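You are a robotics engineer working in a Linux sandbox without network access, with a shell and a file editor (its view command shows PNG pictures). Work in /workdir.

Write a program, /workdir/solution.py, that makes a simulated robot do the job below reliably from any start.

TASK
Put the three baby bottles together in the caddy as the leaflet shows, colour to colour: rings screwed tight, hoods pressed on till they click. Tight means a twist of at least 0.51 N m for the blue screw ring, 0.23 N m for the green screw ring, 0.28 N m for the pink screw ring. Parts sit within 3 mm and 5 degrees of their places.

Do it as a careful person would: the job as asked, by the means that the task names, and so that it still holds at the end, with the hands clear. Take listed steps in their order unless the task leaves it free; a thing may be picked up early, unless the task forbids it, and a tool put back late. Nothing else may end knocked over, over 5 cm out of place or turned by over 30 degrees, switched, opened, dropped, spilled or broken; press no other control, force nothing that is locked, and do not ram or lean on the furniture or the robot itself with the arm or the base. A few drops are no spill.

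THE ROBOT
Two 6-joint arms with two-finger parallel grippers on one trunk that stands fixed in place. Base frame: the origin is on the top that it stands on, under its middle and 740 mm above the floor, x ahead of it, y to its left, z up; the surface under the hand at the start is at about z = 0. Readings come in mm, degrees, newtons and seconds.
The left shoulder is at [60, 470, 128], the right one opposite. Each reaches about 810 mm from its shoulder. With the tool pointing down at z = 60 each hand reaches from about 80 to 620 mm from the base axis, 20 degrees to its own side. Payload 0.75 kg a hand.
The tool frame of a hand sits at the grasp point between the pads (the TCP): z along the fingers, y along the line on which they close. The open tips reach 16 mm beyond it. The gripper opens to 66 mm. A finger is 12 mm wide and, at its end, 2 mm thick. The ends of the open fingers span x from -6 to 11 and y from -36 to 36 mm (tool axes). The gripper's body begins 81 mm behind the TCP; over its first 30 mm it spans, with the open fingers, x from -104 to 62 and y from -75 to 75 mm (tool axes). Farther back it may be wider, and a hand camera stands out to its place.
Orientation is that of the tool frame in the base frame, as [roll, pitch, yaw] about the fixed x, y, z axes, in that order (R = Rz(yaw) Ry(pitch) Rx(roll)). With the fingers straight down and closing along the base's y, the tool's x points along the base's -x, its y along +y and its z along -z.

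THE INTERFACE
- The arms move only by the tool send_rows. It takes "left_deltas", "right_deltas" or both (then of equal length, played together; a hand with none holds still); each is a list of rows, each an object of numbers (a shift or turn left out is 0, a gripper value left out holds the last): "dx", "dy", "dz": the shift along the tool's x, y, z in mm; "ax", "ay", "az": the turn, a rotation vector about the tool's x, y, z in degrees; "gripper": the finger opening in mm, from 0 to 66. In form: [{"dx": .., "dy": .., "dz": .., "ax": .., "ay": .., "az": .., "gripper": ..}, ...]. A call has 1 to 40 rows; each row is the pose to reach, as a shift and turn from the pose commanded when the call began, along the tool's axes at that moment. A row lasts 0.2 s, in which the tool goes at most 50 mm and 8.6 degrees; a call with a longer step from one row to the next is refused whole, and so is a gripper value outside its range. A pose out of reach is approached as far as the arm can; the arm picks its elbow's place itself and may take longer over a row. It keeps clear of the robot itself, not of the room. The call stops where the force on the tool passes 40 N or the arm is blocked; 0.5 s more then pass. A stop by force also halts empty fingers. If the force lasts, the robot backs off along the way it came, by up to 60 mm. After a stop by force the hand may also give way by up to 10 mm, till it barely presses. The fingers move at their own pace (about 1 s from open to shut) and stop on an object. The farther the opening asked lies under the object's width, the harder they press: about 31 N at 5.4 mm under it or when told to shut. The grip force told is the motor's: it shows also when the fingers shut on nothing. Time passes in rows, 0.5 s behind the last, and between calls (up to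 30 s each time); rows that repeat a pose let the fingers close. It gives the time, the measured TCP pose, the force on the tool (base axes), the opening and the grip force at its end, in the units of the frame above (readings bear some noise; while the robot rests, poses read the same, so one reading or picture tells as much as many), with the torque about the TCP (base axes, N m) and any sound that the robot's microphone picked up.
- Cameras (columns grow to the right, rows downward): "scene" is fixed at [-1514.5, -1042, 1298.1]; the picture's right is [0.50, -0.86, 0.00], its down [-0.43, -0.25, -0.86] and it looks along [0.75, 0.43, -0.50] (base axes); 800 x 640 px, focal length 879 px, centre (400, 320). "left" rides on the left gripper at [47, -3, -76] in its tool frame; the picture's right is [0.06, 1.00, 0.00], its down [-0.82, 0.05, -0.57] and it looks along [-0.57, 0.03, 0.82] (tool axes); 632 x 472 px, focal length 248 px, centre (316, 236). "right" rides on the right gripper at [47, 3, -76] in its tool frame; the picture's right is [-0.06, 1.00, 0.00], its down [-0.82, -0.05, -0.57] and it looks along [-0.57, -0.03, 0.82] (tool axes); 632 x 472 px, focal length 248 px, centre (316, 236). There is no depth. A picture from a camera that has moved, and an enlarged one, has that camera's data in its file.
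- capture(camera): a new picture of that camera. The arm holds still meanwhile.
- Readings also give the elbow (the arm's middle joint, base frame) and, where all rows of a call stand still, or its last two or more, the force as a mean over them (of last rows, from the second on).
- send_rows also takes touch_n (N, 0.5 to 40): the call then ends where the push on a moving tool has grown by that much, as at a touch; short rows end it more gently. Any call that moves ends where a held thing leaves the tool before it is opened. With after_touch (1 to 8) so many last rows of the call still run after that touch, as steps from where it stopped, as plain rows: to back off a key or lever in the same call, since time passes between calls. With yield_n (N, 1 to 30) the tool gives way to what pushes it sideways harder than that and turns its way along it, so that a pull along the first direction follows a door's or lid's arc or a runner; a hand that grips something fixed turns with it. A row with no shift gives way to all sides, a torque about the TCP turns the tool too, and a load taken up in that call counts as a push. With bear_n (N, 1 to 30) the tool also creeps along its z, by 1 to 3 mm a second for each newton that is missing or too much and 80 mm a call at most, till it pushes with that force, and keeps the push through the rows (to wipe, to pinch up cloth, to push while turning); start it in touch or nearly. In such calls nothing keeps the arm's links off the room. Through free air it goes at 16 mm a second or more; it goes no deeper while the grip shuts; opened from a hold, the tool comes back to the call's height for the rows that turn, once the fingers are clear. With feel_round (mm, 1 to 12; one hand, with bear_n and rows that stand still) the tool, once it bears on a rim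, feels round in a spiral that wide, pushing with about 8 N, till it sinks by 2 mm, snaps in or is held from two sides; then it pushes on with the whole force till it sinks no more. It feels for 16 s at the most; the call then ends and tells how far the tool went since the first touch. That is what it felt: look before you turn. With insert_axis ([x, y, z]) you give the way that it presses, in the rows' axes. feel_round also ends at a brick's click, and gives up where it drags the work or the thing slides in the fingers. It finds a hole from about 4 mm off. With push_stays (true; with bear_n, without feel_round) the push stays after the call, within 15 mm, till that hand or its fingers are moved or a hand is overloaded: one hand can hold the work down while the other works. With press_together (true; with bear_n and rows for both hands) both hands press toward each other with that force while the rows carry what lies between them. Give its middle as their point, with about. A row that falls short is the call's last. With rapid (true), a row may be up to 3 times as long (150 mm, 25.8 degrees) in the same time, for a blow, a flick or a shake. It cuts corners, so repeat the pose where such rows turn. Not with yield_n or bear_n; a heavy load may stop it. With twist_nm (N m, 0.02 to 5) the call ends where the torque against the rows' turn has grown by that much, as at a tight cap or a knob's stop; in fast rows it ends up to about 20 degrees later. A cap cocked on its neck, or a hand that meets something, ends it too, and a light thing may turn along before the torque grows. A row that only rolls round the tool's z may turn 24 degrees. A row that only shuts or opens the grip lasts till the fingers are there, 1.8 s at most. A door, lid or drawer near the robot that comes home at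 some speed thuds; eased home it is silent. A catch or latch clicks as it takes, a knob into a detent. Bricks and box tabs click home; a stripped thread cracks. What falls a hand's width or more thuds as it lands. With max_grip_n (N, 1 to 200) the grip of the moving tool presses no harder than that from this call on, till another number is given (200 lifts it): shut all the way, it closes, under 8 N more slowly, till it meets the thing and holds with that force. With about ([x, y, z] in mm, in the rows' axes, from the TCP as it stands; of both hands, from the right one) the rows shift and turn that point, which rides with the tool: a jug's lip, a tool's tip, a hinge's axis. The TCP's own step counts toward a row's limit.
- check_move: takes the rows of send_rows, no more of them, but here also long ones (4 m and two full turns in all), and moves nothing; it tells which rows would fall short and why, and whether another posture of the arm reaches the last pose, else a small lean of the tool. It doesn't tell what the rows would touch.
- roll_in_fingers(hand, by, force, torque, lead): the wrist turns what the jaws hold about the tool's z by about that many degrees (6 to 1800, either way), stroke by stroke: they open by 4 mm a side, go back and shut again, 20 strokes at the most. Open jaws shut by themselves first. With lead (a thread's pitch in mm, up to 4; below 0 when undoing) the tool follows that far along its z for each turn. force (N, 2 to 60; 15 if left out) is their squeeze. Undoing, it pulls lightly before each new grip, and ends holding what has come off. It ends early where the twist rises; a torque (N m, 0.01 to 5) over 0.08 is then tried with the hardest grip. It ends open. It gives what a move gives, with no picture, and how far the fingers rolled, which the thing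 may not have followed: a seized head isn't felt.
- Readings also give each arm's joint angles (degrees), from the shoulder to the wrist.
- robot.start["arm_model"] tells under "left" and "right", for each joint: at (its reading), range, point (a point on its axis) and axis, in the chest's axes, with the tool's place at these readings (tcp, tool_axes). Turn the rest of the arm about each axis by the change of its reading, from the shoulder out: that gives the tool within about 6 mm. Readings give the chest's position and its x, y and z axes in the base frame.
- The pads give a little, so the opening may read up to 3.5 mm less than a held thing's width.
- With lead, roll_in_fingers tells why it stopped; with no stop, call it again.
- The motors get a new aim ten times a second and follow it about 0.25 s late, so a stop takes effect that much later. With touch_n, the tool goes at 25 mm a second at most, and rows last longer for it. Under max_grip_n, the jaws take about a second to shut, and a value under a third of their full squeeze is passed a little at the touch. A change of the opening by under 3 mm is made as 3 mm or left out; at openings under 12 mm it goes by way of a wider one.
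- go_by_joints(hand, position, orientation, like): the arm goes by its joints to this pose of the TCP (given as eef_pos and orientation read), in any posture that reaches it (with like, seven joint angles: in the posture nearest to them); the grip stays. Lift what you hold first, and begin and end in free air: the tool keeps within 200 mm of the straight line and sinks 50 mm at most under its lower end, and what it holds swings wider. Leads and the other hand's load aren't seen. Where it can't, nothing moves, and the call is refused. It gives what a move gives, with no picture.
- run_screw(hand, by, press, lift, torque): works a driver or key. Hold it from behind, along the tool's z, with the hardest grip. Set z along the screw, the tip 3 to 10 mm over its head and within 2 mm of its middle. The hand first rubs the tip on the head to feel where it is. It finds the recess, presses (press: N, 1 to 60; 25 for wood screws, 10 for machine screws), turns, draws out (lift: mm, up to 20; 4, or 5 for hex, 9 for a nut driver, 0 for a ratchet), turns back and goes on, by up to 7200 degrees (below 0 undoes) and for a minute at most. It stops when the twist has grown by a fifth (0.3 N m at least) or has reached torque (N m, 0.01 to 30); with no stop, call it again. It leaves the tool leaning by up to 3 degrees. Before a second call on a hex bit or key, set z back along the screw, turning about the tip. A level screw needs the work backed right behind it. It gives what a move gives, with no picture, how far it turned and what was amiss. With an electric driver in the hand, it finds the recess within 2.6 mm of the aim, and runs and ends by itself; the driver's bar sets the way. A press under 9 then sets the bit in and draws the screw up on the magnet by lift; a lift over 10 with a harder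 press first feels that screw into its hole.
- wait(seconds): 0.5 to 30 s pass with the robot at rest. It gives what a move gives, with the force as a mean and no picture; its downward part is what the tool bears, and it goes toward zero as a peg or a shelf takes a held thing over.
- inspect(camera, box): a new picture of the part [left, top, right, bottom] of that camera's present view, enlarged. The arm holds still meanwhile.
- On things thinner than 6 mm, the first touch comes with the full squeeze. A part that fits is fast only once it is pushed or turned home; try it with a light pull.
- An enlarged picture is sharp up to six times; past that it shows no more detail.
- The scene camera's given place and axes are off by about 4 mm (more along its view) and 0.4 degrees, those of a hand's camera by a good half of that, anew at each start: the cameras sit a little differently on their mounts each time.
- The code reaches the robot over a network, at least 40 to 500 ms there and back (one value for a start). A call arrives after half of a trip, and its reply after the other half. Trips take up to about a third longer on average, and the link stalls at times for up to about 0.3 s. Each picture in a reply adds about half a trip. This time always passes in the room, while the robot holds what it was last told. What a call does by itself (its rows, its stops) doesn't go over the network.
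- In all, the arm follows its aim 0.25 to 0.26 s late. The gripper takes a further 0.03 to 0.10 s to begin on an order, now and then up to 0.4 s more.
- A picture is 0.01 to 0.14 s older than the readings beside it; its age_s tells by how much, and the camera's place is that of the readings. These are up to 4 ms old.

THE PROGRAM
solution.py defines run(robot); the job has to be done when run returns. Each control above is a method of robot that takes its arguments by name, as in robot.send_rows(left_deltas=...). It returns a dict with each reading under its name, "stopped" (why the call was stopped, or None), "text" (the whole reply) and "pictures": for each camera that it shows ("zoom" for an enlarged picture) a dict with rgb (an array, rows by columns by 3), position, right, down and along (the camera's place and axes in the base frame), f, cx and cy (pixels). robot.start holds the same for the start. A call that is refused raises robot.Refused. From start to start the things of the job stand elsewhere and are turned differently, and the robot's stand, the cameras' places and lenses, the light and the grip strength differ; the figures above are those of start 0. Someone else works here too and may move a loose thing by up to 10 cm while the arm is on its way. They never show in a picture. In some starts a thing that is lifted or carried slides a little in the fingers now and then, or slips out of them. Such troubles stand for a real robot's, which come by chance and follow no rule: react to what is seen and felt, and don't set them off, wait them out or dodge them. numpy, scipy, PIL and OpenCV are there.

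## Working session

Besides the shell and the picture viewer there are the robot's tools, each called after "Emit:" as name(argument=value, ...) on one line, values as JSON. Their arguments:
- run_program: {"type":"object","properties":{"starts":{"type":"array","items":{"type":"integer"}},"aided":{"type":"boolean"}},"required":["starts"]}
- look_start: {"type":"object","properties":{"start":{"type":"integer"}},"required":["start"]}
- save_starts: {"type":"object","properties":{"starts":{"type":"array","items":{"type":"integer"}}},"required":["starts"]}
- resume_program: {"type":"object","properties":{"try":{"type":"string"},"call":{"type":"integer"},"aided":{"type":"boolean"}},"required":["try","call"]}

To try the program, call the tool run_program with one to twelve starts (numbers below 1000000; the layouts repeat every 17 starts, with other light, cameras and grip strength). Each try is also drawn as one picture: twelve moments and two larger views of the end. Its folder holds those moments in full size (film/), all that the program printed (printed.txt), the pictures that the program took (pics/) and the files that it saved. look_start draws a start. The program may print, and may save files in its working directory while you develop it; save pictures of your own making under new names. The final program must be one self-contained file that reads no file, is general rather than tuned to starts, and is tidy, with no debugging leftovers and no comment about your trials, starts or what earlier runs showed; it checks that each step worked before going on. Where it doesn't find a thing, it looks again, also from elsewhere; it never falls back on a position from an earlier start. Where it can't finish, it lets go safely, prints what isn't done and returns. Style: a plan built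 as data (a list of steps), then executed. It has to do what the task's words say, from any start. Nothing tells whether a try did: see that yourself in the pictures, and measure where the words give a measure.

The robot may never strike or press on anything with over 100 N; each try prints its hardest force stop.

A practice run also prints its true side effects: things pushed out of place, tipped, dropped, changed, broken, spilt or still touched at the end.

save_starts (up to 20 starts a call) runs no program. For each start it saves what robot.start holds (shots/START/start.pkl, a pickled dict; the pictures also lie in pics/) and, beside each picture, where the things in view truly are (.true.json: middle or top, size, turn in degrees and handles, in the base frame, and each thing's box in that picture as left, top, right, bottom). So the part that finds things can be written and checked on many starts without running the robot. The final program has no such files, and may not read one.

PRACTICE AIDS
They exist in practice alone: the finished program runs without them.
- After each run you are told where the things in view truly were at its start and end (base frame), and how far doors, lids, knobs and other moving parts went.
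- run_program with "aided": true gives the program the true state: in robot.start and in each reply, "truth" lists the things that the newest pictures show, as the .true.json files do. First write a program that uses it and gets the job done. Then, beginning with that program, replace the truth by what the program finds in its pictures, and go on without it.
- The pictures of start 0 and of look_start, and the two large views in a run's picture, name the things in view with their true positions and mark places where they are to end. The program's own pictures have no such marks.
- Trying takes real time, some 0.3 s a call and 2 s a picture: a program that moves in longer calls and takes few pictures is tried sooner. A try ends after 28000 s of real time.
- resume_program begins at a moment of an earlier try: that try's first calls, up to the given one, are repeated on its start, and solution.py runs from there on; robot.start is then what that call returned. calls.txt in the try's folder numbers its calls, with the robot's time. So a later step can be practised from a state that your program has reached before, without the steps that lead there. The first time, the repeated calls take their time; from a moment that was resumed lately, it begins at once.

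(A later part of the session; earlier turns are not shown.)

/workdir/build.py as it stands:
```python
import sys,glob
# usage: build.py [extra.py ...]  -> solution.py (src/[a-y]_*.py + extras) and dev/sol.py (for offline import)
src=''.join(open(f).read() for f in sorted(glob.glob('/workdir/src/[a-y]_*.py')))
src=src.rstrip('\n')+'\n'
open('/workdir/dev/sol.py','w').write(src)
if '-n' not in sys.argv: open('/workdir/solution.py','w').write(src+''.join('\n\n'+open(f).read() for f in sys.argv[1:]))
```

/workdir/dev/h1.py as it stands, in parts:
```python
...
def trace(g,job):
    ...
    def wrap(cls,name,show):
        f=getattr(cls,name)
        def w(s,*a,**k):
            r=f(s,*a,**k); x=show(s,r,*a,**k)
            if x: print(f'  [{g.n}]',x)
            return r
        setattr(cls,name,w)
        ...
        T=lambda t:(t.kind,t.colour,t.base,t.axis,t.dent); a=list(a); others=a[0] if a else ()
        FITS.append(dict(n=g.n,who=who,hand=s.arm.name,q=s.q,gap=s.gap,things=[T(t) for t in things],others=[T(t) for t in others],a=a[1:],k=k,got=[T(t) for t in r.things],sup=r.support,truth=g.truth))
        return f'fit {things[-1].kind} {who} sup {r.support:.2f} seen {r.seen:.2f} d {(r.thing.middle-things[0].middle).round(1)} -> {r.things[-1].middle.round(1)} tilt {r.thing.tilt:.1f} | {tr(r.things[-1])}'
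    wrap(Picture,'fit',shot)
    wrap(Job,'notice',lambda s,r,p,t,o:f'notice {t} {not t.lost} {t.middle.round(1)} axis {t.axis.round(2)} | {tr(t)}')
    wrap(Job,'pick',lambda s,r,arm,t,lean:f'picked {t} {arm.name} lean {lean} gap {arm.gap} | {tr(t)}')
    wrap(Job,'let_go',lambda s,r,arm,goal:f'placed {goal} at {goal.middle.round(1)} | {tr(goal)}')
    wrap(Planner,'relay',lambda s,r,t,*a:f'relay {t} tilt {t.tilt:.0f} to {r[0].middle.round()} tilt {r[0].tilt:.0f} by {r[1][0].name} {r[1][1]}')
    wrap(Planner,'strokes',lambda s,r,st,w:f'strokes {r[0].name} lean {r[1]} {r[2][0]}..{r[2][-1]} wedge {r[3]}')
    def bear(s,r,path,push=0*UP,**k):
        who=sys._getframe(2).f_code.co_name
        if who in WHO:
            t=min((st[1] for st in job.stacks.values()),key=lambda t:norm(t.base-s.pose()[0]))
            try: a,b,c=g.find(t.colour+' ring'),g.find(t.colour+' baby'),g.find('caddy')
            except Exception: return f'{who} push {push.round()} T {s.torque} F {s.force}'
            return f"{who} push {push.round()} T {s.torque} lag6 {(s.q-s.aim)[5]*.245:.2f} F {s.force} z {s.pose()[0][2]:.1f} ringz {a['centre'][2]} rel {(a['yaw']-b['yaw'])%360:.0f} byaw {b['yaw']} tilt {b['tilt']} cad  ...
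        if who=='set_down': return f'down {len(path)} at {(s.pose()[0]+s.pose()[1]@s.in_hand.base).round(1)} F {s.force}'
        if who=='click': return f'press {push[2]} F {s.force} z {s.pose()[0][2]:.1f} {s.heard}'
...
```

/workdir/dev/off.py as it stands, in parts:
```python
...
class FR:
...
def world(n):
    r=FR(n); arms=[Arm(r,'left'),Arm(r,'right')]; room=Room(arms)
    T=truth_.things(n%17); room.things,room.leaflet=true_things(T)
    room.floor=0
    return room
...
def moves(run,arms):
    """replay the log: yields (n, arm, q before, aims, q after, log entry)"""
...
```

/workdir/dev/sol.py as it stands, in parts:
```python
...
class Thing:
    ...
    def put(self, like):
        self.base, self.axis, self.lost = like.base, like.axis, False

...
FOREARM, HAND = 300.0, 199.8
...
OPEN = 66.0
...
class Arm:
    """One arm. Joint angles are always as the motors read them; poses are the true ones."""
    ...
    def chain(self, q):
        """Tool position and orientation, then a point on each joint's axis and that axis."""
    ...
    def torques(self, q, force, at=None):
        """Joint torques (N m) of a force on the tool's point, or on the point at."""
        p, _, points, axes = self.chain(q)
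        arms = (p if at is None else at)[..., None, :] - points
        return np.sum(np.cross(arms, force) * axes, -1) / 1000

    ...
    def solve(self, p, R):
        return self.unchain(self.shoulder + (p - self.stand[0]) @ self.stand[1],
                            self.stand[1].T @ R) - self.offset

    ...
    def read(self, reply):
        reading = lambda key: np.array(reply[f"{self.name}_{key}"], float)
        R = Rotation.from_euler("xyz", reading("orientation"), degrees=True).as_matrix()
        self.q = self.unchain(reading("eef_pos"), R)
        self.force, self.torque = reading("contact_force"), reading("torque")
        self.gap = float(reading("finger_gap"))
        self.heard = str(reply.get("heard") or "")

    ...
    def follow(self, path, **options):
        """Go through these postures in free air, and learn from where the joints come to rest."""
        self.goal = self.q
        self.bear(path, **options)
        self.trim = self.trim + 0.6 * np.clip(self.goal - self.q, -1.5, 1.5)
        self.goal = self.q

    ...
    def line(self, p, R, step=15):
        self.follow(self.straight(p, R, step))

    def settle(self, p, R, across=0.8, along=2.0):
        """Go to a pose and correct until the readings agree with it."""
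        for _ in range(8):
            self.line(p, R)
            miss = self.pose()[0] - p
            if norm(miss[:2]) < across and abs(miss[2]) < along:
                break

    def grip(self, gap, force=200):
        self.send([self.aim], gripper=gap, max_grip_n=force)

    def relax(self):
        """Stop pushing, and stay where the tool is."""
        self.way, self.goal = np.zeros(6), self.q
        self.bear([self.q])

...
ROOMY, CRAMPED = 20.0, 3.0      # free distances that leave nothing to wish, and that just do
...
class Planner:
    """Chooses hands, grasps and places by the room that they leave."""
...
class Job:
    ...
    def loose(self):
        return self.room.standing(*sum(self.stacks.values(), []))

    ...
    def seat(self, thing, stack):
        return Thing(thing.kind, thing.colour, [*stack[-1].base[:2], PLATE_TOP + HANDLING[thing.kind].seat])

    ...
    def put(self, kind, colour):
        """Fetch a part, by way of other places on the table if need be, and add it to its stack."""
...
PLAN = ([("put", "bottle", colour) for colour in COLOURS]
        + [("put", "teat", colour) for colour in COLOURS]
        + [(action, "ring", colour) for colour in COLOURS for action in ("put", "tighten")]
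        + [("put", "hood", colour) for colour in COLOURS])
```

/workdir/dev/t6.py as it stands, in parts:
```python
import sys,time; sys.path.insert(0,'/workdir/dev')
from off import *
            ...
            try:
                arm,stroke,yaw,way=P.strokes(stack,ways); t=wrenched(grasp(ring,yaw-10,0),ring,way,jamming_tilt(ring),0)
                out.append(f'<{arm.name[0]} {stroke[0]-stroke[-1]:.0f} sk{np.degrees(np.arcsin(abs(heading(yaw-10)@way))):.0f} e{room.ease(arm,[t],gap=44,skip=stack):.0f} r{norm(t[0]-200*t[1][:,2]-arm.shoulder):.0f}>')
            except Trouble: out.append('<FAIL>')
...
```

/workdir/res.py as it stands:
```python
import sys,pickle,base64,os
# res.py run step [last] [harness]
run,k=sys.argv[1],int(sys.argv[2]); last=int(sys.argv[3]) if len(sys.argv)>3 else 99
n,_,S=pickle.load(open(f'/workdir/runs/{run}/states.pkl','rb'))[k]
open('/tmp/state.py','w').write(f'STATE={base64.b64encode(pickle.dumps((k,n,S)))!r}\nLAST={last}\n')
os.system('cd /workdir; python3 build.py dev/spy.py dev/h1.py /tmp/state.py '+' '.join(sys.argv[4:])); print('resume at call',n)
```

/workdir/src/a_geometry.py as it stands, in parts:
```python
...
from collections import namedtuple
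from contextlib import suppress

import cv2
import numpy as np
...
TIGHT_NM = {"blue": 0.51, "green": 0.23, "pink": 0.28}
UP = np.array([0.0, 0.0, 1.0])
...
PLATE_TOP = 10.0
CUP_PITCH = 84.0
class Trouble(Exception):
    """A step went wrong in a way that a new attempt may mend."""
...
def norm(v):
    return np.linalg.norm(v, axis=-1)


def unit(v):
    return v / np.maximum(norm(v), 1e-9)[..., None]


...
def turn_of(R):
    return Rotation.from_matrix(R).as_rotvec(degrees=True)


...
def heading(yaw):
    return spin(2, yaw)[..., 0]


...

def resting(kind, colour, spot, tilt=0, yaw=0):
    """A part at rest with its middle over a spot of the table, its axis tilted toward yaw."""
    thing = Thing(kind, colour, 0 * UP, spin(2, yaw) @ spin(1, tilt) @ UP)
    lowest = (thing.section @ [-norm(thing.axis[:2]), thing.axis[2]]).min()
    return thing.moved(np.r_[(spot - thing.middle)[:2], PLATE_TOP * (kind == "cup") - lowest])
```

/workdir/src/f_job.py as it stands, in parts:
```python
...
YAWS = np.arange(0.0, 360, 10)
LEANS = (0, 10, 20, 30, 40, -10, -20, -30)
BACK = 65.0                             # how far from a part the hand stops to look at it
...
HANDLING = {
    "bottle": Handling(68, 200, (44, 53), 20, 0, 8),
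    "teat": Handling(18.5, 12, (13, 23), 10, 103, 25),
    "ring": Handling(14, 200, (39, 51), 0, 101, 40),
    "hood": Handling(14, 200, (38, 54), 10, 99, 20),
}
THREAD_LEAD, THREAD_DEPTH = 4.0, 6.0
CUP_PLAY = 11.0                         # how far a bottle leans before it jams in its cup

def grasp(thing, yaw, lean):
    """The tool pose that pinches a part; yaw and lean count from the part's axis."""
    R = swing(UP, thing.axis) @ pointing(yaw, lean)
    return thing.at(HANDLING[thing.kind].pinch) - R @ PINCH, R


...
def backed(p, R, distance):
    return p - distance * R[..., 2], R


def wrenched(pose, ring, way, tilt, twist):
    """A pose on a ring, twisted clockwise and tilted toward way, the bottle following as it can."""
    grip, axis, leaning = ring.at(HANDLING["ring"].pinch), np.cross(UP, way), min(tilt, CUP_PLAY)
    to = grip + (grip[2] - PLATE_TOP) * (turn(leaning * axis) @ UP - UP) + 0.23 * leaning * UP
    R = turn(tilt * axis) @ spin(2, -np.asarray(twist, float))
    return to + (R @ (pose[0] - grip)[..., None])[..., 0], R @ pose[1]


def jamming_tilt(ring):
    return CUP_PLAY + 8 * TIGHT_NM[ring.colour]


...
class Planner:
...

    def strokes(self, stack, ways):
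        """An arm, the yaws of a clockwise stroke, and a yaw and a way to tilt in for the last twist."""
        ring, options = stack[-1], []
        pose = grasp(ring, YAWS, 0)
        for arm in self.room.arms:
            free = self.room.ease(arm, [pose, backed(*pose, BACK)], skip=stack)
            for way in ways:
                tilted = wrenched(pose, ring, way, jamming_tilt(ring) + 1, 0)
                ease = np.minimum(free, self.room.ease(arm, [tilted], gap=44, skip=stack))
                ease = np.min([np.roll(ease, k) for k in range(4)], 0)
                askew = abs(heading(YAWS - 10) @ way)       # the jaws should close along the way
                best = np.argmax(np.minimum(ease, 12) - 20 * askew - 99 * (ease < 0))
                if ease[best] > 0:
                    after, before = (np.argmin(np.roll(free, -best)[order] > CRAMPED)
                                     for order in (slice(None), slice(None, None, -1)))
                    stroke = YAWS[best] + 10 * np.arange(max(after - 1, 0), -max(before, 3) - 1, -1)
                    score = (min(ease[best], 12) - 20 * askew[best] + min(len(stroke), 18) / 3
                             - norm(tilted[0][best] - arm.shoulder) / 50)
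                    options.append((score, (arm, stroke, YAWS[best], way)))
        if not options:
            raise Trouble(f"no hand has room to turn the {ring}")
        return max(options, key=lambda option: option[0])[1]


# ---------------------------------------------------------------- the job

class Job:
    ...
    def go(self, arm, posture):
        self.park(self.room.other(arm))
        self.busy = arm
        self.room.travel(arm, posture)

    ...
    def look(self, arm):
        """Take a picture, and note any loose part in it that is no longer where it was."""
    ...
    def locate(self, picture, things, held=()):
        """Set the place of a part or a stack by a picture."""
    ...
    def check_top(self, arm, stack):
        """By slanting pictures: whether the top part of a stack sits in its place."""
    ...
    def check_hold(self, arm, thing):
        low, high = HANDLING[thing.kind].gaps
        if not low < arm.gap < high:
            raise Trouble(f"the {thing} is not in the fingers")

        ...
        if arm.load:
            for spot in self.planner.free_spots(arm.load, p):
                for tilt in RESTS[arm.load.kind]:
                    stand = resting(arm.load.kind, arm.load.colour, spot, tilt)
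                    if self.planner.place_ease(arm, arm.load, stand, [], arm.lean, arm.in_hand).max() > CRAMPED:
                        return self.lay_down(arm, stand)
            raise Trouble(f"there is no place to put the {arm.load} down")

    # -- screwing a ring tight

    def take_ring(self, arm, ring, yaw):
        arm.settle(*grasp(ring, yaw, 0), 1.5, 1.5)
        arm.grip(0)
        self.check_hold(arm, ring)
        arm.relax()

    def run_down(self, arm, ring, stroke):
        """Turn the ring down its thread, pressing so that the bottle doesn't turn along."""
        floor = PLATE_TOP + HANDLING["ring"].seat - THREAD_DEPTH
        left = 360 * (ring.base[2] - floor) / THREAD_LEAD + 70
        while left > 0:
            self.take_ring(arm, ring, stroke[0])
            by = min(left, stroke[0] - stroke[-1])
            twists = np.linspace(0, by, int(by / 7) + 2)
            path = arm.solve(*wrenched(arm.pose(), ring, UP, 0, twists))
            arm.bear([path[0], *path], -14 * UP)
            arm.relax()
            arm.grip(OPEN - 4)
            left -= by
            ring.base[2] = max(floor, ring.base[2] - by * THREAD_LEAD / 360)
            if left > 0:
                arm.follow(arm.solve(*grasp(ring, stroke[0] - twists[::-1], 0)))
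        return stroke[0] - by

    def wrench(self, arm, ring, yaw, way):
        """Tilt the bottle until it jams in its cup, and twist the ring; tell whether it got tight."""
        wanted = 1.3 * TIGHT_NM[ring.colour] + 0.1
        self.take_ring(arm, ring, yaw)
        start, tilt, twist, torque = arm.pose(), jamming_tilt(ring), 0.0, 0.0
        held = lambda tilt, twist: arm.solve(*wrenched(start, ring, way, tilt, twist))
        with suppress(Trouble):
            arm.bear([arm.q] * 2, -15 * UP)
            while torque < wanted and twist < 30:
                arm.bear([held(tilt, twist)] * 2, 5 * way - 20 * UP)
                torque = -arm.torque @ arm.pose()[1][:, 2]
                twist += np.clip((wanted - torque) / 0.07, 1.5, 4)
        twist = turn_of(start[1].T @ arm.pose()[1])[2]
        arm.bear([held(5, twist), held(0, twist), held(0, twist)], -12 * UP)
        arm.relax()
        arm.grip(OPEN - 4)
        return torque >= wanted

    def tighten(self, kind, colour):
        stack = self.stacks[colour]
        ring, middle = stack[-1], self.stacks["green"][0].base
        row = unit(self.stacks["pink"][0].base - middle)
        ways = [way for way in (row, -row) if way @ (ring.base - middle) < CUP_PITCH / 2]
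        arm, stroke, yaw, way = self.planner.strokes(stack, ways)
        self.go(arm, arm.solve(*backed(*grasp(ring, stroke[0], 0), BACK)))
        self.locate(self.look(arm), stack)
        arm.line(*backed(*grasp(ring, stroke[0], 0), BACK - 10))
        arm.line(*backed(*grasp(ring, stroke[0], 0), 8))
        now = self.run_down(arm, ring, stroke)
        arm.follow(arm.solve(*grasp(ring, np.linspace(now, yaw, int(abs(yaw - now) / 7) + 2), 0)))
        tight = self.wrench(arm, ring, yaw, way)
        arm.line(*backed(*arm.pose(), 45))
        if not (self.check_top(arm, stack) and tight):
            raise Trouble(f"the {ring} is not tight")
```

```bash
cd /workdir; python3 - <<'EOF'
f='src/f_job.py'; s=open(f).read()
a=s.index('    def strokes('); b=s.index('# ---------------------------------------------------------------- the job')
s=s[:a]+'''    def screwing(self, stack, ways):
        """How to screw the top of a stack down, given the ways in which its bottle may be tilted."""
        ring, options = stack[-1], []
        for arm, lean in product(self.room.arms, LEANS):
            pose = grasp(ring, YAWS, lean)
            free = self.room.ease(arm, [pose, backed(*pose, BACK)], skip=stack)
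            for way in ways:
                tilted = wrenched(pose, ring, way, jamming_tilt(ring) + 1, 0)
                ease = np.minimum(free, self.room.ease(arm, [tilted], gap=44, skip=stack))
                ease = np.min([np.roll(ease, k) for k in range(4)], 0)
                worth = np.minimum(ease, 8) - 20 * abs(heading(YAWS - 12) @ way)   # jaws along the way
                best = np.argmax(worth - 99 * (ease < 0))
                if ease[best] > 0:
                    after, before = (np.argmin(np.roll(free, -best)[order] > CRAMPED)
                                     for order in (slice(None), slice(None, None, -1)))
                    stroke = YAWS[best] + 10 * np.arange(max(after - 1, 0), -max(before, 3) - 1, -1)
                    reach = norm(tilted[0][best] - HAND * tilted[1][best, :, 2] - arm.shoulder)
                    score = worth[best] + min(len(stroke), 18) / 3 - 0.5 * abs(lean) - max(reach - 560, 0) / 10
                    options.append((score, Screwing(arm, lean, stroke[0], stroke[-1], YAWS[best], way)))
        if not options:
            raise Trouble(f"no hand has room to turn the {ring}")
        return max(options, key=lambda option: option[0])[1]


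'''+s[b:]
s=s.replace('''CUP_PLAY = 11.0''','''# The arm and lean that turn a ring, a stroke's first and last yaw, and the final twist's yaw and way.
Screwing = namedtuple("Screwing", "arm lean first last yaw way")
CUP_PLAY = 11.0''')
a=s.index('    # -- screwing a ring tight')
s=s[:a]+'''    # -- screwing a ring tight

    def take_ring(self, ring, how, yaw):
        how.arm.settle(*grasp(ring, yaw, how.lean), 1.5, 1.5)
        how.arm.grip(0)
        self.check_hold(how.arm, ring)
        how.arm.relax()

    def run_down(self, ring, how):
        """Turn the ring down its thread, pressing so that the bottle doesn't turn along."""
        arm, floor = how.arm, PLATE_TOP + HANDLING["ring"].seat - THREAD_DEPTH
        left = 360 * (ring.base[2] - floor) / THREAD_LEAD + 70
        while left > 0:
            self.take_ring(ring, how, how.first)
            by = min(left, how.first - how.last)
            path = arm.solve(*wrenched(arm.pose(), ring, UP, 0, sweep(0, by)))
            arm.bear([path[0], *path], -14 * UP)
            arm.relax()
            arm.grip(OPEN - 4)
            left -= by
            ring.base[2] = max(floor, ring.base[2] - by * THREAD_LEAD / 360)
            arm.follow(arm.solve(*grasp(ring, sweep(how.first - by, how.first if left else how.yaw), how.lean)))

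    def wrench(self, ring, how):
        """Tilt the bottle until it jams in its cup, and twist the ring; tell whether it got tight."""
        arm, wanted = how.arm, 1.3 * TIGHT_NM[ring.colour] + 0.1
        self.take_ring(ring, how, how.yaw)
        start, twist, torque = arm.pose(), 0.0, 0.0
        held = lambda tilt, twist: arm.solve(*wrenched(start, ring, how.way, tilt, twist))
        turned = lambda: arm.pose()[1] @ start[1].T
        with suppress(Trouble):
            arm.bear([arm.q] * 2, -15 * UP)
            while torque < wanted and twist < 30:
                arm.bear([held(jamming_tilt(ring), twist)] * 2, 5 * how.way - 20 * UP)
                torque = arm.torque @ turned() @ UP
                twist += np.clip((wanted - torque) / 0.07, 1.5, 4)
        twist = -turn_of(turned())[2]
        arm.bear([held(5, twist), held(0, twist), held(0, twist)], -12 * UP)
        arm.relax()
        arm.grip(OPEN - 4)
        return torque >= wanted

    def tighten(self, kind, colour):
        stack = self.stacks[colour]
        ring, middle = stack[-1], self.stacks["green"][0].base
        row = unit(self.stacks["pink"][0].base - middle)
        inward = [way for way in (row, -row) if way @ (ring.base - middle) < CUP_PITCH / 2]
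        how = self.planner.screwing(stack, inward)
        arm, before = how.arm, lambda distance: backed(*grasp(ring, how.first, how.lean), distance)
        self.go(arm, arm.solve(*before(BACK)))
        self.locate(self.look(arm), stack)
        arm.line(*before(BACK - 10))
        arm.line(*before(8))
        self.run_down(ring, how)
        tight = self.wrench(ring, how)
        arm.line(*backed(*arm.pose(), 45))
        if not (self.check_top(arm, stack) and tight):
            raise Trouble(f"the {ring} is not tight")
'''
s=s.replace('''def jamming_tilt(''','''def sweep(first, last):
    return np.linspace(first, last, int(abs(last - first) / 7) + 2)


def jamming_tilt(''')
open(f,'w').write(s)
f='src/a_geometry.py'; s=open(f).read()
s=s.replace("from contextlib import suppress\n","from contextlib import suppress\nfrom itertools import product\n").replace("\n\n\n\ndef resting","\n\n\ndef resting")
open(f,'w').write(s)
f='dev/t6.py'; s=open(f).read()
s=s.replace("arm,stroke,yaw,way=P.strokes(stack,ways); t=wrenched(grasp(ring,yaw-10,0)","arm,lean,*stroke,yaw,way=P.screwing(stack,ways); t=wrenched(grasp(ring,yaw-10,lean)").replace("<{arm.name[0]} ","<{arm.name[0]}{lean} ")
open(f,'w').write(s)
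f='dev/h1.py'; s=open(f).read()
s=s.replace("""wrap(Planner,'strokes',lambda s,r,st,w:f'strokes {r[0].name} lean {r[1]} {r[2][0]}..{r[2][-1]} wedge {r[3]}')""","""wrap(Planner,'screwing',lambda s,r,st,w:f'screwing {r[0].name} lean {r[1]} {r[2]}..{r[3]} wedge {r[4]} {r[5]}')""")
s=s.replace("""T {s.torque} lag6 {(s.q-s.aim)[5]*.245:.2f} F {s.force} z {s.pose()[0][2]:.1f} ringz""","""T {s.torque} Tz {-s.torque@s.pose()[1][:,2]:.2f} F {s.force} {norm(s.force):.0f} ringz""")
open(f,'w').write(s)
EOF
python3 build.py -n; python3 dev/t6.py | sed 's/ [lr]-\?[0-9]*:[0-9]*\/[0-9]*//g'
```

```text
0 2 [179.  64.] <l0 320 sk4 e7 r460> <l0 330 sk4 e7 r413> <l-10 110 sk4 e7 r490>
1 2 [ 410. -120.] <r0 320 sk2 e7 r529> <r0 330 sk2 e7 r484> <r20 140 sk8 e6 r500>
2 2 [329. -37.] <l0 320 sk1 e8 r602> <r0 320 sk1 e9 r495> <r0 320 sk1 e7 r538>
3 2 [273.  -8.] <r0 330 sk1 e8 r545> <l0 330 sk1 e8 r539> <l10 120 sk1 e7 r537>
4 2 [331.  24.] <r0 330 sk4 e7 r590> <l0 320 sk4 e8 r498> <l0 330 sk4 e7 r546>
5 2 [326.  41.] - <l0 320 sk2 e9 r494> <r0 320 sk2 e7 r596>
6 2 [195.  26.] <l20 60 sk77 e11 r510> <l0 320 sk3 e8 r538> <l0 330 sk3 e7 r514>
7 3 [ 318. -127.] [l10 20]r20:20/20 <r0 320 sk2 e7 r480> <r0 320 sk2 e9 r420> [l0 18]r40:19/20 <r0 330 sk2 e7 r463>
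8 2 [191. -36.] <r40 50 sk9 e6 r388> <r0 320 sk1 e9 r535> <r0 330 sk1 e7 r502>
9 2 [327. -43.] <l10 270 sk3 e6 r589> <r0 320 sk3 e8 r487> <r0 320 sk3 e7 r529>
10 2 [272. -91.] <r0 320 sk6 e6 r483> <r0 320 sk6 e7 r514> <r0 320 sk6 e7 r473>
11 2 [323. -52.] - <r0 320 sk5 e6 r525> <r0 320 sk5 e15 r586> <l10 280 sk5 e7 r595>
12 2 [265. -31.] - <r0 330 sk2 e7 r528> <r0 330 sk2 e14 r512> <r0 30 sk2 e7 r523>
13 2 [204.  47.] <l30 120 sk1 e7 r401> <l0 320 sk1 e9 r534> <l0 330 sk1 e7 r496>
14 2 [332. -25.] <l0 330 sk4 e7 r593> <r0 320 sk4 e8 r505> <r0 330 sk4 e7 r548>
15 2 [ 362. -118.] <r0 320 sk6 e6 r507> <r0 320 sk6 e7 r507> <r0 320 sk6 e7 r506>
16 2 [ 307. -118.] <r0 330 sk1 e8 r470> <r0 330 sk1 e8 r433> <r0 320 sk1 e7 r482>
```

```bash
cd /workdir; cat > dev/t12.py <<'EOF'
import sys,time; sys.path.insert(0,'/workdir/dev')
from off import *
np.set_printoptions(precision=0,suppress=True,linewidth=200)
for n,col in [(6,'blue'),(8,'blue'),(13,'blue')]:
    room=world(n); job=Job(FR(n)); job.room=room; job.arms=room.arms; P=job.planner=Planner(room)
    job.stacks={t.colour:[t] for t in room.things if t.kind=='cup'}
    for action,kind,colour in PLAN:
        stack=job.stacks[colour]
        if action=='tighten':
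            if colour==col: break
            stack[-1].base[2]-=6; continue
        thing=min([t for t in job.loose() if t.kind==kind and t.colour in(colour,'cream')],key=lambda t:norm(t.base-stack[0].base),default=None)
        if thing is None: continue
        thing.put(job.seat(thing,stack)); stack.append(thing)
    ring=stack[-1]; way=unit(job.stacks['green'][0].base-stack[0].base); wy=np.degrees(np.arctan2(way[1],way[0]))
    print(n,col,ring.base,'way',round(wy))
    for arm in room.arms:
      for lean in (-50,-40,-30,-20,20,30,40,50,60):
        for yaw in (wy+90,wy-90):
            Y=yaw+np.array([50,40,30,20,10,0,-10,-20.,-30,-40,-50]); pose=grasp(ring,Y,lean); t=wrenched(pose,ring,way,jamming_tilt(ring)+1,0)
            fr=room.ease(arm,[pose,backed(*pose,BACK)],skip=stack)
            if fr.max()>0: print('  ',arm.name,lean,round(yaw),'free',fr.clip(-9),'tilted',room.ease(arm,[t],gap=44,skip=stack).clip(-9))
EOF
python3 dev/t12.py
python3 - <<'EOF'
import sys; sys.path.insert(0,'/workdir/dev')
from off import *
np.set_printoptions(precision=2)
for run in ['028_start14','026_start18','026_start23','026_start25','026_start32','026_start33','025_start4','025_start12']:
    arms=[Arm(FR(0),h) for h in('left','right')]
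    D=[]
    for n,a,q0,aims,q,l in moves(run,arms):
        R=a.chain(q)[1]; _,_,pts,ax=a.chain(q); p=a.chain(q)[0]
        tj=ax@a.torque+a.torques(q,a.force)
        D.append(np.r_[a.torque@R,tj])
    D=np.array(D); print(run,len(D),'tool torque 90%',np.percentile(abs(D[:,:3]),90,0),'joint',np.percentile(abs(D[:,3:]),[50,90],0))
EOF
```

```text
6 blue [113.  45. 111.] way -13
   left -50 77 free [-9. -9. -9. -9. -9. 15. 20. 15.  9.  1. -4.] tilted [-9. -9. -9.  7. 16. 12.  8.  3. -5. -9. -9.]
   left -40 77 free [-9. -9. -9. -9. -9.  7. 20. 16. 10.  3.  2.] tilted [-9. -9. -9. 18. 14. 10.  5.  1. -4. -9. -9.]
   left -30 77 free [-9. -9. -9. -9. -9. -9.  8. 19. 13.  9. 11.] tilted [-9. -9. -9. 15. 11.  7.  4.  2. -4. -9. -9.]
   left -20 77 free [-9. -9. -9. -9. -9. -9. -9. -9.  5. 10. 13.] tilted [-9. -9. -9.  9.  7.  5.  5.  3. -5. -8. -8.]
   left 20 -103 free [-9. -9. -9. -9. -9. -9. -9. -9.  1.  6.  9.] tilted [-9. -9.  8. 11.  7.  5.  5.  3. -5. -8. -8.]
   left 30 -103 free [-9. -9. -9. -9. -9. -9.  6. 18. 13.  9. 11.] tilted [-9. -9.  5. 15. 11.  7.  4.  2. -4. -9. -9.]
   left 40 -103 free [-9. -9. -9. -9. -9.  5. 20. 16. 10.  3.  2.] tilted [-9. -9. -9. 18. 14. 10.  5.  1. -4. -9. -9.]
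   left 50 -103 free [-9. -9. -9. -9. -9. 15. 20. 15.  9.  1. -4.] tilted [-9. -9. -9.  9. 16. 12.  8.  3. -5. -9. -9.]
   left 60 -103 free [-9. -9. -9. -9. -9. 20. 20. 15.  6. -5. -9.] tilted [-9. -9. -9. -9. 17. 13.  8.  2. -4. -9. -9.]
   right -50 -103 free [-4.  1.  5. -9. -9. -9. -9. -9. -9. -9. -9.] tilted [-9. -9. -5.  3.  3. -9. -9. -9. -9. -9. -9.]
   right -40 -103 free [ 2.  3. -9. -9. -9. -9. -9. -9. -9. -9. -9.] tilted [-9. -9. -4.  1.  5. -9. -9. -9. -9. -9. -9.]
   right -30 -103 free [ 3. -9. -9. -9. -9. -9. -9. -9. -9. -9. -9.] tilted [-9. -9. -4.  2.  4. -9. -9. -9. -9. -9. -9.]
   right 30 77 free [ 0. -9. -9. -9. -9. -9. -9. -9. -9. -9. -9.] tilted [-9. -9. -4.  2.  4. -9. -9. -9. -9. -9. -9.]
   right 40 77 free [ 2.  3. -9. -9. -9. -9. -9. -9. -9. -9. -9.] tilted [-9. -9. -4.  1.  5. -9. -9. -9. -9. -9. -9.]
   right 50 77 free [-4.  1.  3. -9. -9. -9. -9. -9. -9. -9. -9.] tilted [-9. -9. -5.  3.  3. -9. -9. -9. -9. -9. -9.]
   right 60 77 free [-9. -5.  6. -9. -9. -9. -9. -9. -9. -9. -9.] tilted [-9. -9. -4.  2.  7. -9. -9. -9. -9. -9. -9.]
8 blue [113. -66. 111.] way 21
   left -50 111 free [-9. -9. -9. -9. -9. -9. -9. -9. -9.  1. -4.] tilted [-9. -9. -9. -9. -9. -9. -9.  3. -5. -9. -9.]
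   left -40 111 free [-9. -9. -9. -9. -9. -9. -9. -9. -9. -9.  2.] tilted [-9. -9. -9. -9. -9. -9. -9.  1. -4. -9. -9.]
   left 40 -69 free [-9. -9. -9. -9. -9. -9. -9. -9. -9. -9.  2.] tilted [-9. -9. -9. -9. -9. -9. -9.  1. -4. -9. -9.]
   left 50 -69 free [-9. -9. -9. -9. -9. -9. -9. -9. -9.  1. -4.] tilted [-9. -9. -9. -9. -9. -9. -9.  3. -5. -9. -9.]
   right -50 -69 free [-4.  1.  9. 15. 20. 20. 11. -9. -9. -9. -9.] tilted [-9. -9. -5.  3.  8. 12. 16. 19.  8. -9. -9.]
   right -40 -69 free [ 2.  3. 10. 16. 20. 20.  9. -9. -9. -9. -9.] tilted [-9. -9. -4.  1.  5. 10. 14. 18. 19. -9. -9.]
   right -30 -69 free [11.  9. 13. 19. 20. 11. -9. -9. -9. -9. -9.] tilted [-9. -9. -4.  2.  4.  7. 11. 15.  9. -9. -9.]
   right -20 -69 free [19. 17. 14.  9.  1. -9. -9. -9. -9. -9. -9.] tilted [-8. -8. -5.  3.  5.  5.  7. 11.  2. -9. -9.]
   right 20 111 free [15. 13. 10.  5. -9. -9. -9. -9. -9. -9. -9.] tilted [-8. -8. -5.  3.  5.  5.  7. 11. 15.  6. -9.]
   right 30 111 free [11.  9. 13. 19. 20.  8. -9. -9. -9. -9. -9.] tilted [-9. -9. -4.  2.  4.  7. 11. 15. 19.  1. -9.]
   right 40 111 free [ 2.  3. 10. 16. 20. 20.  7. -9. -9. -9. -9.] tilted [-9. -9. -4.  1.  5. 10. 14. 18. 19. -9. -9.]
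   right 50 111 free [-4.  1.  9. 15. 20. 20. 11. -9. -9. -9. -9.] tilted [-9. -9. -5.  3.  8. 12. 16. 19. 10. -9. -9.]
   right 60 111 free [-9. -5.  6. 15. 20. 20. 20. -9. -9. -9. -9.] tilted [-9. -9. -4.  2.  8. 13. 17. 18. -9. -9. -9.]
13 blue [126.  77. 111.] way -21
   left -50 69 free [-9. -9. -9. -9. 19. 20. 20. 15.  9.  1. -4.] tilted [-9. -9. 14. 19. 16. 12.  8.  3. -5. -9. -9.]
   left -40 69 free [-9. -9. -9.  1. 20. 20. 20. 16. 10.  3.  2.] tilted [-9. -9. 20. 18. 14. 10.  5.  1. -4. -9. -9.]
   left -30 69 free [-9. -9. -9. -9. 11. 20. 20. 19. 13.  9. 11.] tilted [-9. -9. 15. 15. 11.  7.  4.  2. -4. -9. -9.]
   left -20 69 free [-9. -9. -9. -9. -9.  7. 16. 20. 18. 17. 20.] tilted [-9. -9.  7. 11.  7.  5.  5.  3. -5. -8. -8.]
   left 20 -111 free [-9. -9. -9. -9. -9.  4. 13. 20. 18. 17. 20.] tilted [ 9. 20. 15. 11.  7.  5.  5.  3. -5. -8. -8.]
   left 30 -111 free [-9. -9. -9. -9.  9. 20. 20. 19. 13.  9. 11.] tilted [-9. 17. 19. 15. 11.  7.  4.  2. -4. -9. -9.]
   left 40 -111 free [-9. -9. -9. -9. 20. 20. 20. 16. 10.  3.  2.] tilted [-9. 12. 20. 18. 14. 10.  5.  1. -4. -9. -9.]
   left 50 -111 free [-9. -9. -9. -9. 19. 20. 20. 15.  9.  1. -4.] tilted [-9.  1. 15. 19. 16. 12.  8.  3. -5. -9. -9.]
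   left 60 -111 free [-9. -9. -9. -9. 20. 20. 20. 15.  6. -5. -9.] tilted [-9. -9. -9. 18. 17. 13.  8.  2. -4. -9. -9.]
   right -50 -111 free [-4.  1. -9. -9. -9. -9. -9. -9. -9. -9. -9.] tilted [-9. -9. -5.  3. -9. -9. -9. -9. -9. -9. -9.]
   right -40 -111 free [ 2. -9. -9. -9. -9. -9. -9. -9. -9. -9. -9.] tilted [-9. -9. -4.  1. -9. -9. -9. -9. -9. -9. -9.]
   right 40 69 free [ 2. -9. -9. -9. -9. -9. -9. -9. -9. -9. -9.] tilted [-9. -9. -4.  1. -9. -9. -9. -9. -9. -9. -9.]
   right 50 69 free [-4.  1. -9. -9. -9. -9. -9. -9. -9. -9. -9.] tilted [-9. -9. -5.  3. -9. -9. -9. -9. -9. -9. -9.]
028_start14 24 tool torque 90% [0.13 0.34 0.1 ] joint [[0.24 1.72 3.36 0.1  1.95 0.04]
 [0.61 2.58 4.93 0.22 3.3  0.1 ]]
026_start18 17 tool torque 90% [0.21 0.33 0.07] joint [[0.35 1.36 3.66 0.1  2.53 0.03]
 [0.85 2.06 4.81 0.2  3.53 0.07]]
026_start23 17 tool torque 90% [0.28 0.35 0.05] joint [[0.39 1.2  3.72 0.05 2.52 0.03]
 [0.84 1.99 4.78 0.18 3.27 0.05]]
026_start25 17 tool torque 90% [0.18 0.26 0.06] joint [[0.17 1.12 3.68 0.06 2.51 0.05]
 [0.6  2.33 4.8  0.19 3.44 0.06]]
026_start32 17 tool torque 90% [0.21 0.27 0.07] joint [[0.26 1.51 4.1  0.1  2.93 0.03]
 [0.68 2.29 5.01 0.16 3.49 0.07]]
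026_start33 17 tool torque 90% [0.22 0.34 0.05] joint [[0.37 1.67 4.19 0.06 2.75 0.03]
 [0.83 2.35 5.19 0.23 3.62 0.05]]
025_start4 17 tool torque 90% [0.16 0.3  0.06] joint [[0.37 1.18 3.26 0.09 2.37 0.04]
 [0.71 2.17 4.48 0.15 3.2  0.06]]
025_start12 17 tool torque 90% [0.18 0.32 0.06] joint [[0.42 1.71 4.13 0.11 2.59 0.03]
 [0.77 2.25 5.02 0.21 3.71 0.06]]
```

```bash
cd /workdir; python3 - <<'EOF'
f='src/f_job.py'; s=open(f).read()
s=s.replace("for k in range(4)], 0)\n                worth","for k in range(3)], 0)\n                worth").replace("heading(YAWS - 12)","heading(YAWS - 10)")
s=s.replace("while torque < wanted and twist < 30:","while torque < wanted and twist < 26:")
s=s.replace('''        arm, wanted = how.arm, 1.3 * TIGHT_NM[ring.colour] + 0.1
''','''        arm, doubt = how.arm, 0.1 + 0.002 * abs(how.lean)     # the joints' friction shows in the torque
        wanted = 1.3 * TIGHT_NM[ring.colour] + doubt
''')
s=s.replace("- 0.5 * abs(lean) - max(reach","- 0.3 * abs(lean) - max(reach")
open(f,'w').write(s)
EOF
python3 build.py -n; python3 dev/t6.py 0 1 2 3 6 8 9 11 12 13 | sed 's/ [lr]-\?[0-9]*:[0-9]*\/[0-9]*//g'; python3 res.py 036_start14 7 99
```

```text
0 2 [179.  64.] <l0 320 sk4 e7 r461> <l0 330 sk4 e7 r413> <l-10 110 sk4 e7 r490>
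1 2 [ 410. -120.] <r0 320 sk2 e7 r529> <r0 330 sk2 e7 r484> <r20 150 sk2 e7 r510>
2 2 [329. -37.] <l0 320 sk1 e8 r602> <r0 320 sk1 e9 r495> <r0 320 sk1 e7 r535>
3 2 [273.  -8.] <r0 330 sk1 e8 r545> <l0 330 sk1 e8 r539> <r10 160 sk1 e7 r524>
6 2 [195.  26.] <l30 90 sk87 e15 r527> <l0 320 sk3 e8 r542> <l0 330 sk3 e7 r510>
8 2 [191. -36.] <r30 120 sk9 e5 r415> <r0 320 sk1 e9 r535> <r0 330 sk1 e7 r502>
9 2 [327. -43.] <l10 270 sk3 e6 r589> <r0 320 sk3 e8 r487> <r0 320 sk3 e7 r529>
11 2 [323. -52.] - <r0 320 sk5 e6 r525> <r0 320 sk5 e15 r586> <r10 130 sk5 e7 r523>
12 2 [265. -31.] - <r0 330 sk2 e7 r528> <r0 330 sk2 e14 r512> <r10 170 sk8 e7 r491>
13 2 [204.  47.] <l30 120 sk1 e7 r401> <l0 320 sk1 e9 r531> <l0 330 sk1 e7 r496>
resume at call 245
```

```bash
cd /workdir; python3 - <<'EOF'
f='src/f_job.py'; s=open(f).read()
s=s.replace("self.room.ease(arm, [tilted], gap=44, skip=stack))","self.room.ease(arm, [tilted], gap=38, skip=stack) + 2)")
open(f,'w').write(s)
EOF
python3 build.py -n; python3 dev/t6.py 6 8 13 | sed 's/ [lr]-\?[0-9]*:[0-9]*\/[0-9]*//g'; python3 res.py 036_start14 7 99
```

```text
6 2 [195.  26.] <l-30 100 sk17 e4 r421> <l0 320 sk3 e8 r538> <l0 330 sk3 e7 r510>
8 2 [191. -36.] <r-30 120 sk9 e5 r411> <r0 320 sk1 e9 r535> <r0 330 sk1 e7 r502>
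13 2 [204.  47.] <l-30 120 sk1 e7 r397> <l0 320 sk1 e9 r531> <l0 330 sk1 e7 r496>
resume at call 245
```

Emit:
resume_program(try="runs/036_start14", call=245, aided=true)

```text
start 14: the program ran to its end; ended at 832 s after 289 calls; force stops 0; side effects: bb hood blue is still touched; picture: runs/040_start14/film.png
truly, at the start (base frame, mm): bottle caddy middle [332.0, -25.0, 17.0], turned -94.0 degrees; blue baby bottle middle [330.0, -273.0, 53.0], turned 10.0 degrees; bottle teat middle [256.0, 233.0, 20.0], turned -163.0 degrees; green baby bottle middle [176.0, -80.0, 53.0], turned -137.0 degrees; bottle teat middle [197.0, 5.0, 20.0], turned 69.0 degrees; pink baby bottle middle [435.0, -298.0, 53.0], turned -64.0 degrees; bottle teat middle [230.0, 109.0, 20.0], turned -54.0 degrees; blue screw ring middle [397.0, 216.0, 8.0], turned 137.0 degrees; blue bottle hood middle [229.0, -277.0, 26.0], turned -165.0 degrees; green screw ring middle [432.0, 102.0, 8.0], turned 38.0 degrees; green bottle hood middle [364.0, -540.0, 26.0], turned -125.0 degrees; pink screw ring middle [418.0, 372.0, 8.0], turned -166.0 degrees; pink bottle hood middle [346.0, -369.0, 26.0], turned 48.0 degrees; baby bottle leaflet middle [602.0, 36.0, 133.0], turned -94.0 degrees
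truly, at the end (base frame, mm): bottle caddy middle [329.0, -27.0, 17.0], turned -94.0 degrees; blue baby bottle middle [334.0, 57.0, 63.0], turned -35.0 degrees; bottle teat middle [324.0, -111.0, 132.0], turned 147.0 degrees; green baby bottle middle [329.0, -27.0, 63.0], turned 135.0 degrees; bottle teat middle [329.0, -28.0, 132.0], turned -19.0 degrees; pink baby bottle middle [324.0, -112.0, 63.0], turned -100.0 degrees; bottle teat middle [334.0, 56.0, 132.0], turned -114.0 degrees; blue screw ring middle [334.0, 57.0, 113.0], turned -141.0 degrees; blue bottle hood middle [349.0, 43.0, 230.0], turned 135.0 degrees; green screw ring middle [329.0, -27.0, 113.0], turned 171.0 degrees; green bottle hood middle [364.0, -540.0, 26.0], turned -125.0 degrees; pink screw ring middle [324.0, -112.0, 113.0], turned -72.0 degrees; pink bottle hood middle [346.0, -369.0, 26.0], turned 48.0 degrees; baby bottle leaflet middle [602.0, 36.0, 133.0], turned -94.0 degrees
.00 d [-0.   0.2 -0.3] -> [ 243.3 -268.8   24.8] tilt 0.1 | [244.0, -267.0, 26.0] yaw -166.0 tilt 0
  [501] picked blue hood right lean 20 gap 42.2 | [246.0, -267.0, 61.0] yaw -166.0 tilt 0
  [504] fit hood see_load sup 0.27 seen 0.67 d [-0.1 -0.5 -1. ] -> [309.3  55.9 224.6] tilt 0.2 | [306.0, 55.0, 225.0] yaw 105.0 tilt 0
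  [504] fit hood see_load sup 0.28 seen 0.66 d [-0.2 -1.7 -1.9] -> [309.2  54.7 223.7] tilt 6.2 | [306.0, 55.0, 225.0] yaw 105.0 tilt 0
TROUBLE 504 the blue hood is not seen in the fingers
  [508] fit hood see_load sup 0.24 seen 0.67 d [ 0.2 -0.9 -0.9] -> [208.6 122.7  45.5] tilt 0.2 | [206.0, 122.0, 45.0] yaw 125.0 tilt 0
  [508] fit hood see_load sup 0.20 seen 0.68 d [-0.1  0.6 -4.3] -> [208.3 124.2  42.2] tilt 3.3 | [206.0, 122.0, 45.0] yaw 125.0 tilt 0
  [510] down 3 at [210.5 119.5   9.6] F [1.6 4.4 4.7]
  [511] down 3 at [209.9 118.3   1. ] F [ -2.4 -12.    4.6]
  [512] down 2 at [210.6 122.1   1.2] F [ -7.9 -22.1   0.8]
  [514] placed blue hood at [210.  120.   25.1] | [207.0, 122.0, 26.0] yaw 125.0 tilt 0
  [517] notice blue hood True [209.5 121.5  25.1] axis [0. 0. 1.] | [207.0, 122.0, 26.0] yaw 125.0 tilt 0
  [523] fit hood locate sup 1.00 seen 1.00 d [ 1.  -0.6 -0.3] -> [210.5 121.   24.8] tilt 0.1 | [207.0, 122.0, 26.0] yaw 125.0 tilt 0
  [526] fit hood locate sup 0.97 seen 1.00 d [ 0.2  0.1 -0.5] -> [210.7 121.   24.6] tilt 0.1 | [207.0, 122.0, 26.0] yaw 125.0 tilt 0
  [531] picked blue hood left lean 10 gap 42.6 | [209.0, 123.0, 60.0] yaw 124.0 tilt 0
  [534] fit hood see_load sup 0.34 seen 0.63 d [ 0.2 -0.4 -0.5] -> [351.1  40.8 228.4] tilt 0.8 | [349.0, 43.0, 230.0] yaw 135.0 tilt 0
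  [534] fit hood see_load sup 0.35 seen 0.62 d [ 0.1  0.  -0.5] -> [351.   41.2 228.5] tilt 2.5 | [349.0, 43.0, 230.0] yaw 135.0 tilt 0
TROUBLE 534 the blue hood is not seen in the fingers
TROUBLE the blue hood is not seen in the fingers
Traceback (most recent call last):
  File "solution.py", line 1602, in run
    try: getattr(job,action)(kind,colour); break
         ~~~~~~~~~~~~~~~~~~~^^^^^^^^^^^^^
  File "solution.py", line 1422, in put
    self.place(arm, stack)
    ~~~~~~~~~~^^^^^^^^^^^^
  File "solution.py", line 1346, in place
    self.locate(picture, stack, [self.see_load(arm, picture)])
                                 ~~~~~~~~~~~~~^^^^^^^^^^^^^^
  File "solution.py", line 1281, in see_load
    raise Trouble(f"the {arm.load} is not seen in the fingers")
<run_path>.Trouble: the blue hood is not seen in the fingers
calls 534 real 1262
```

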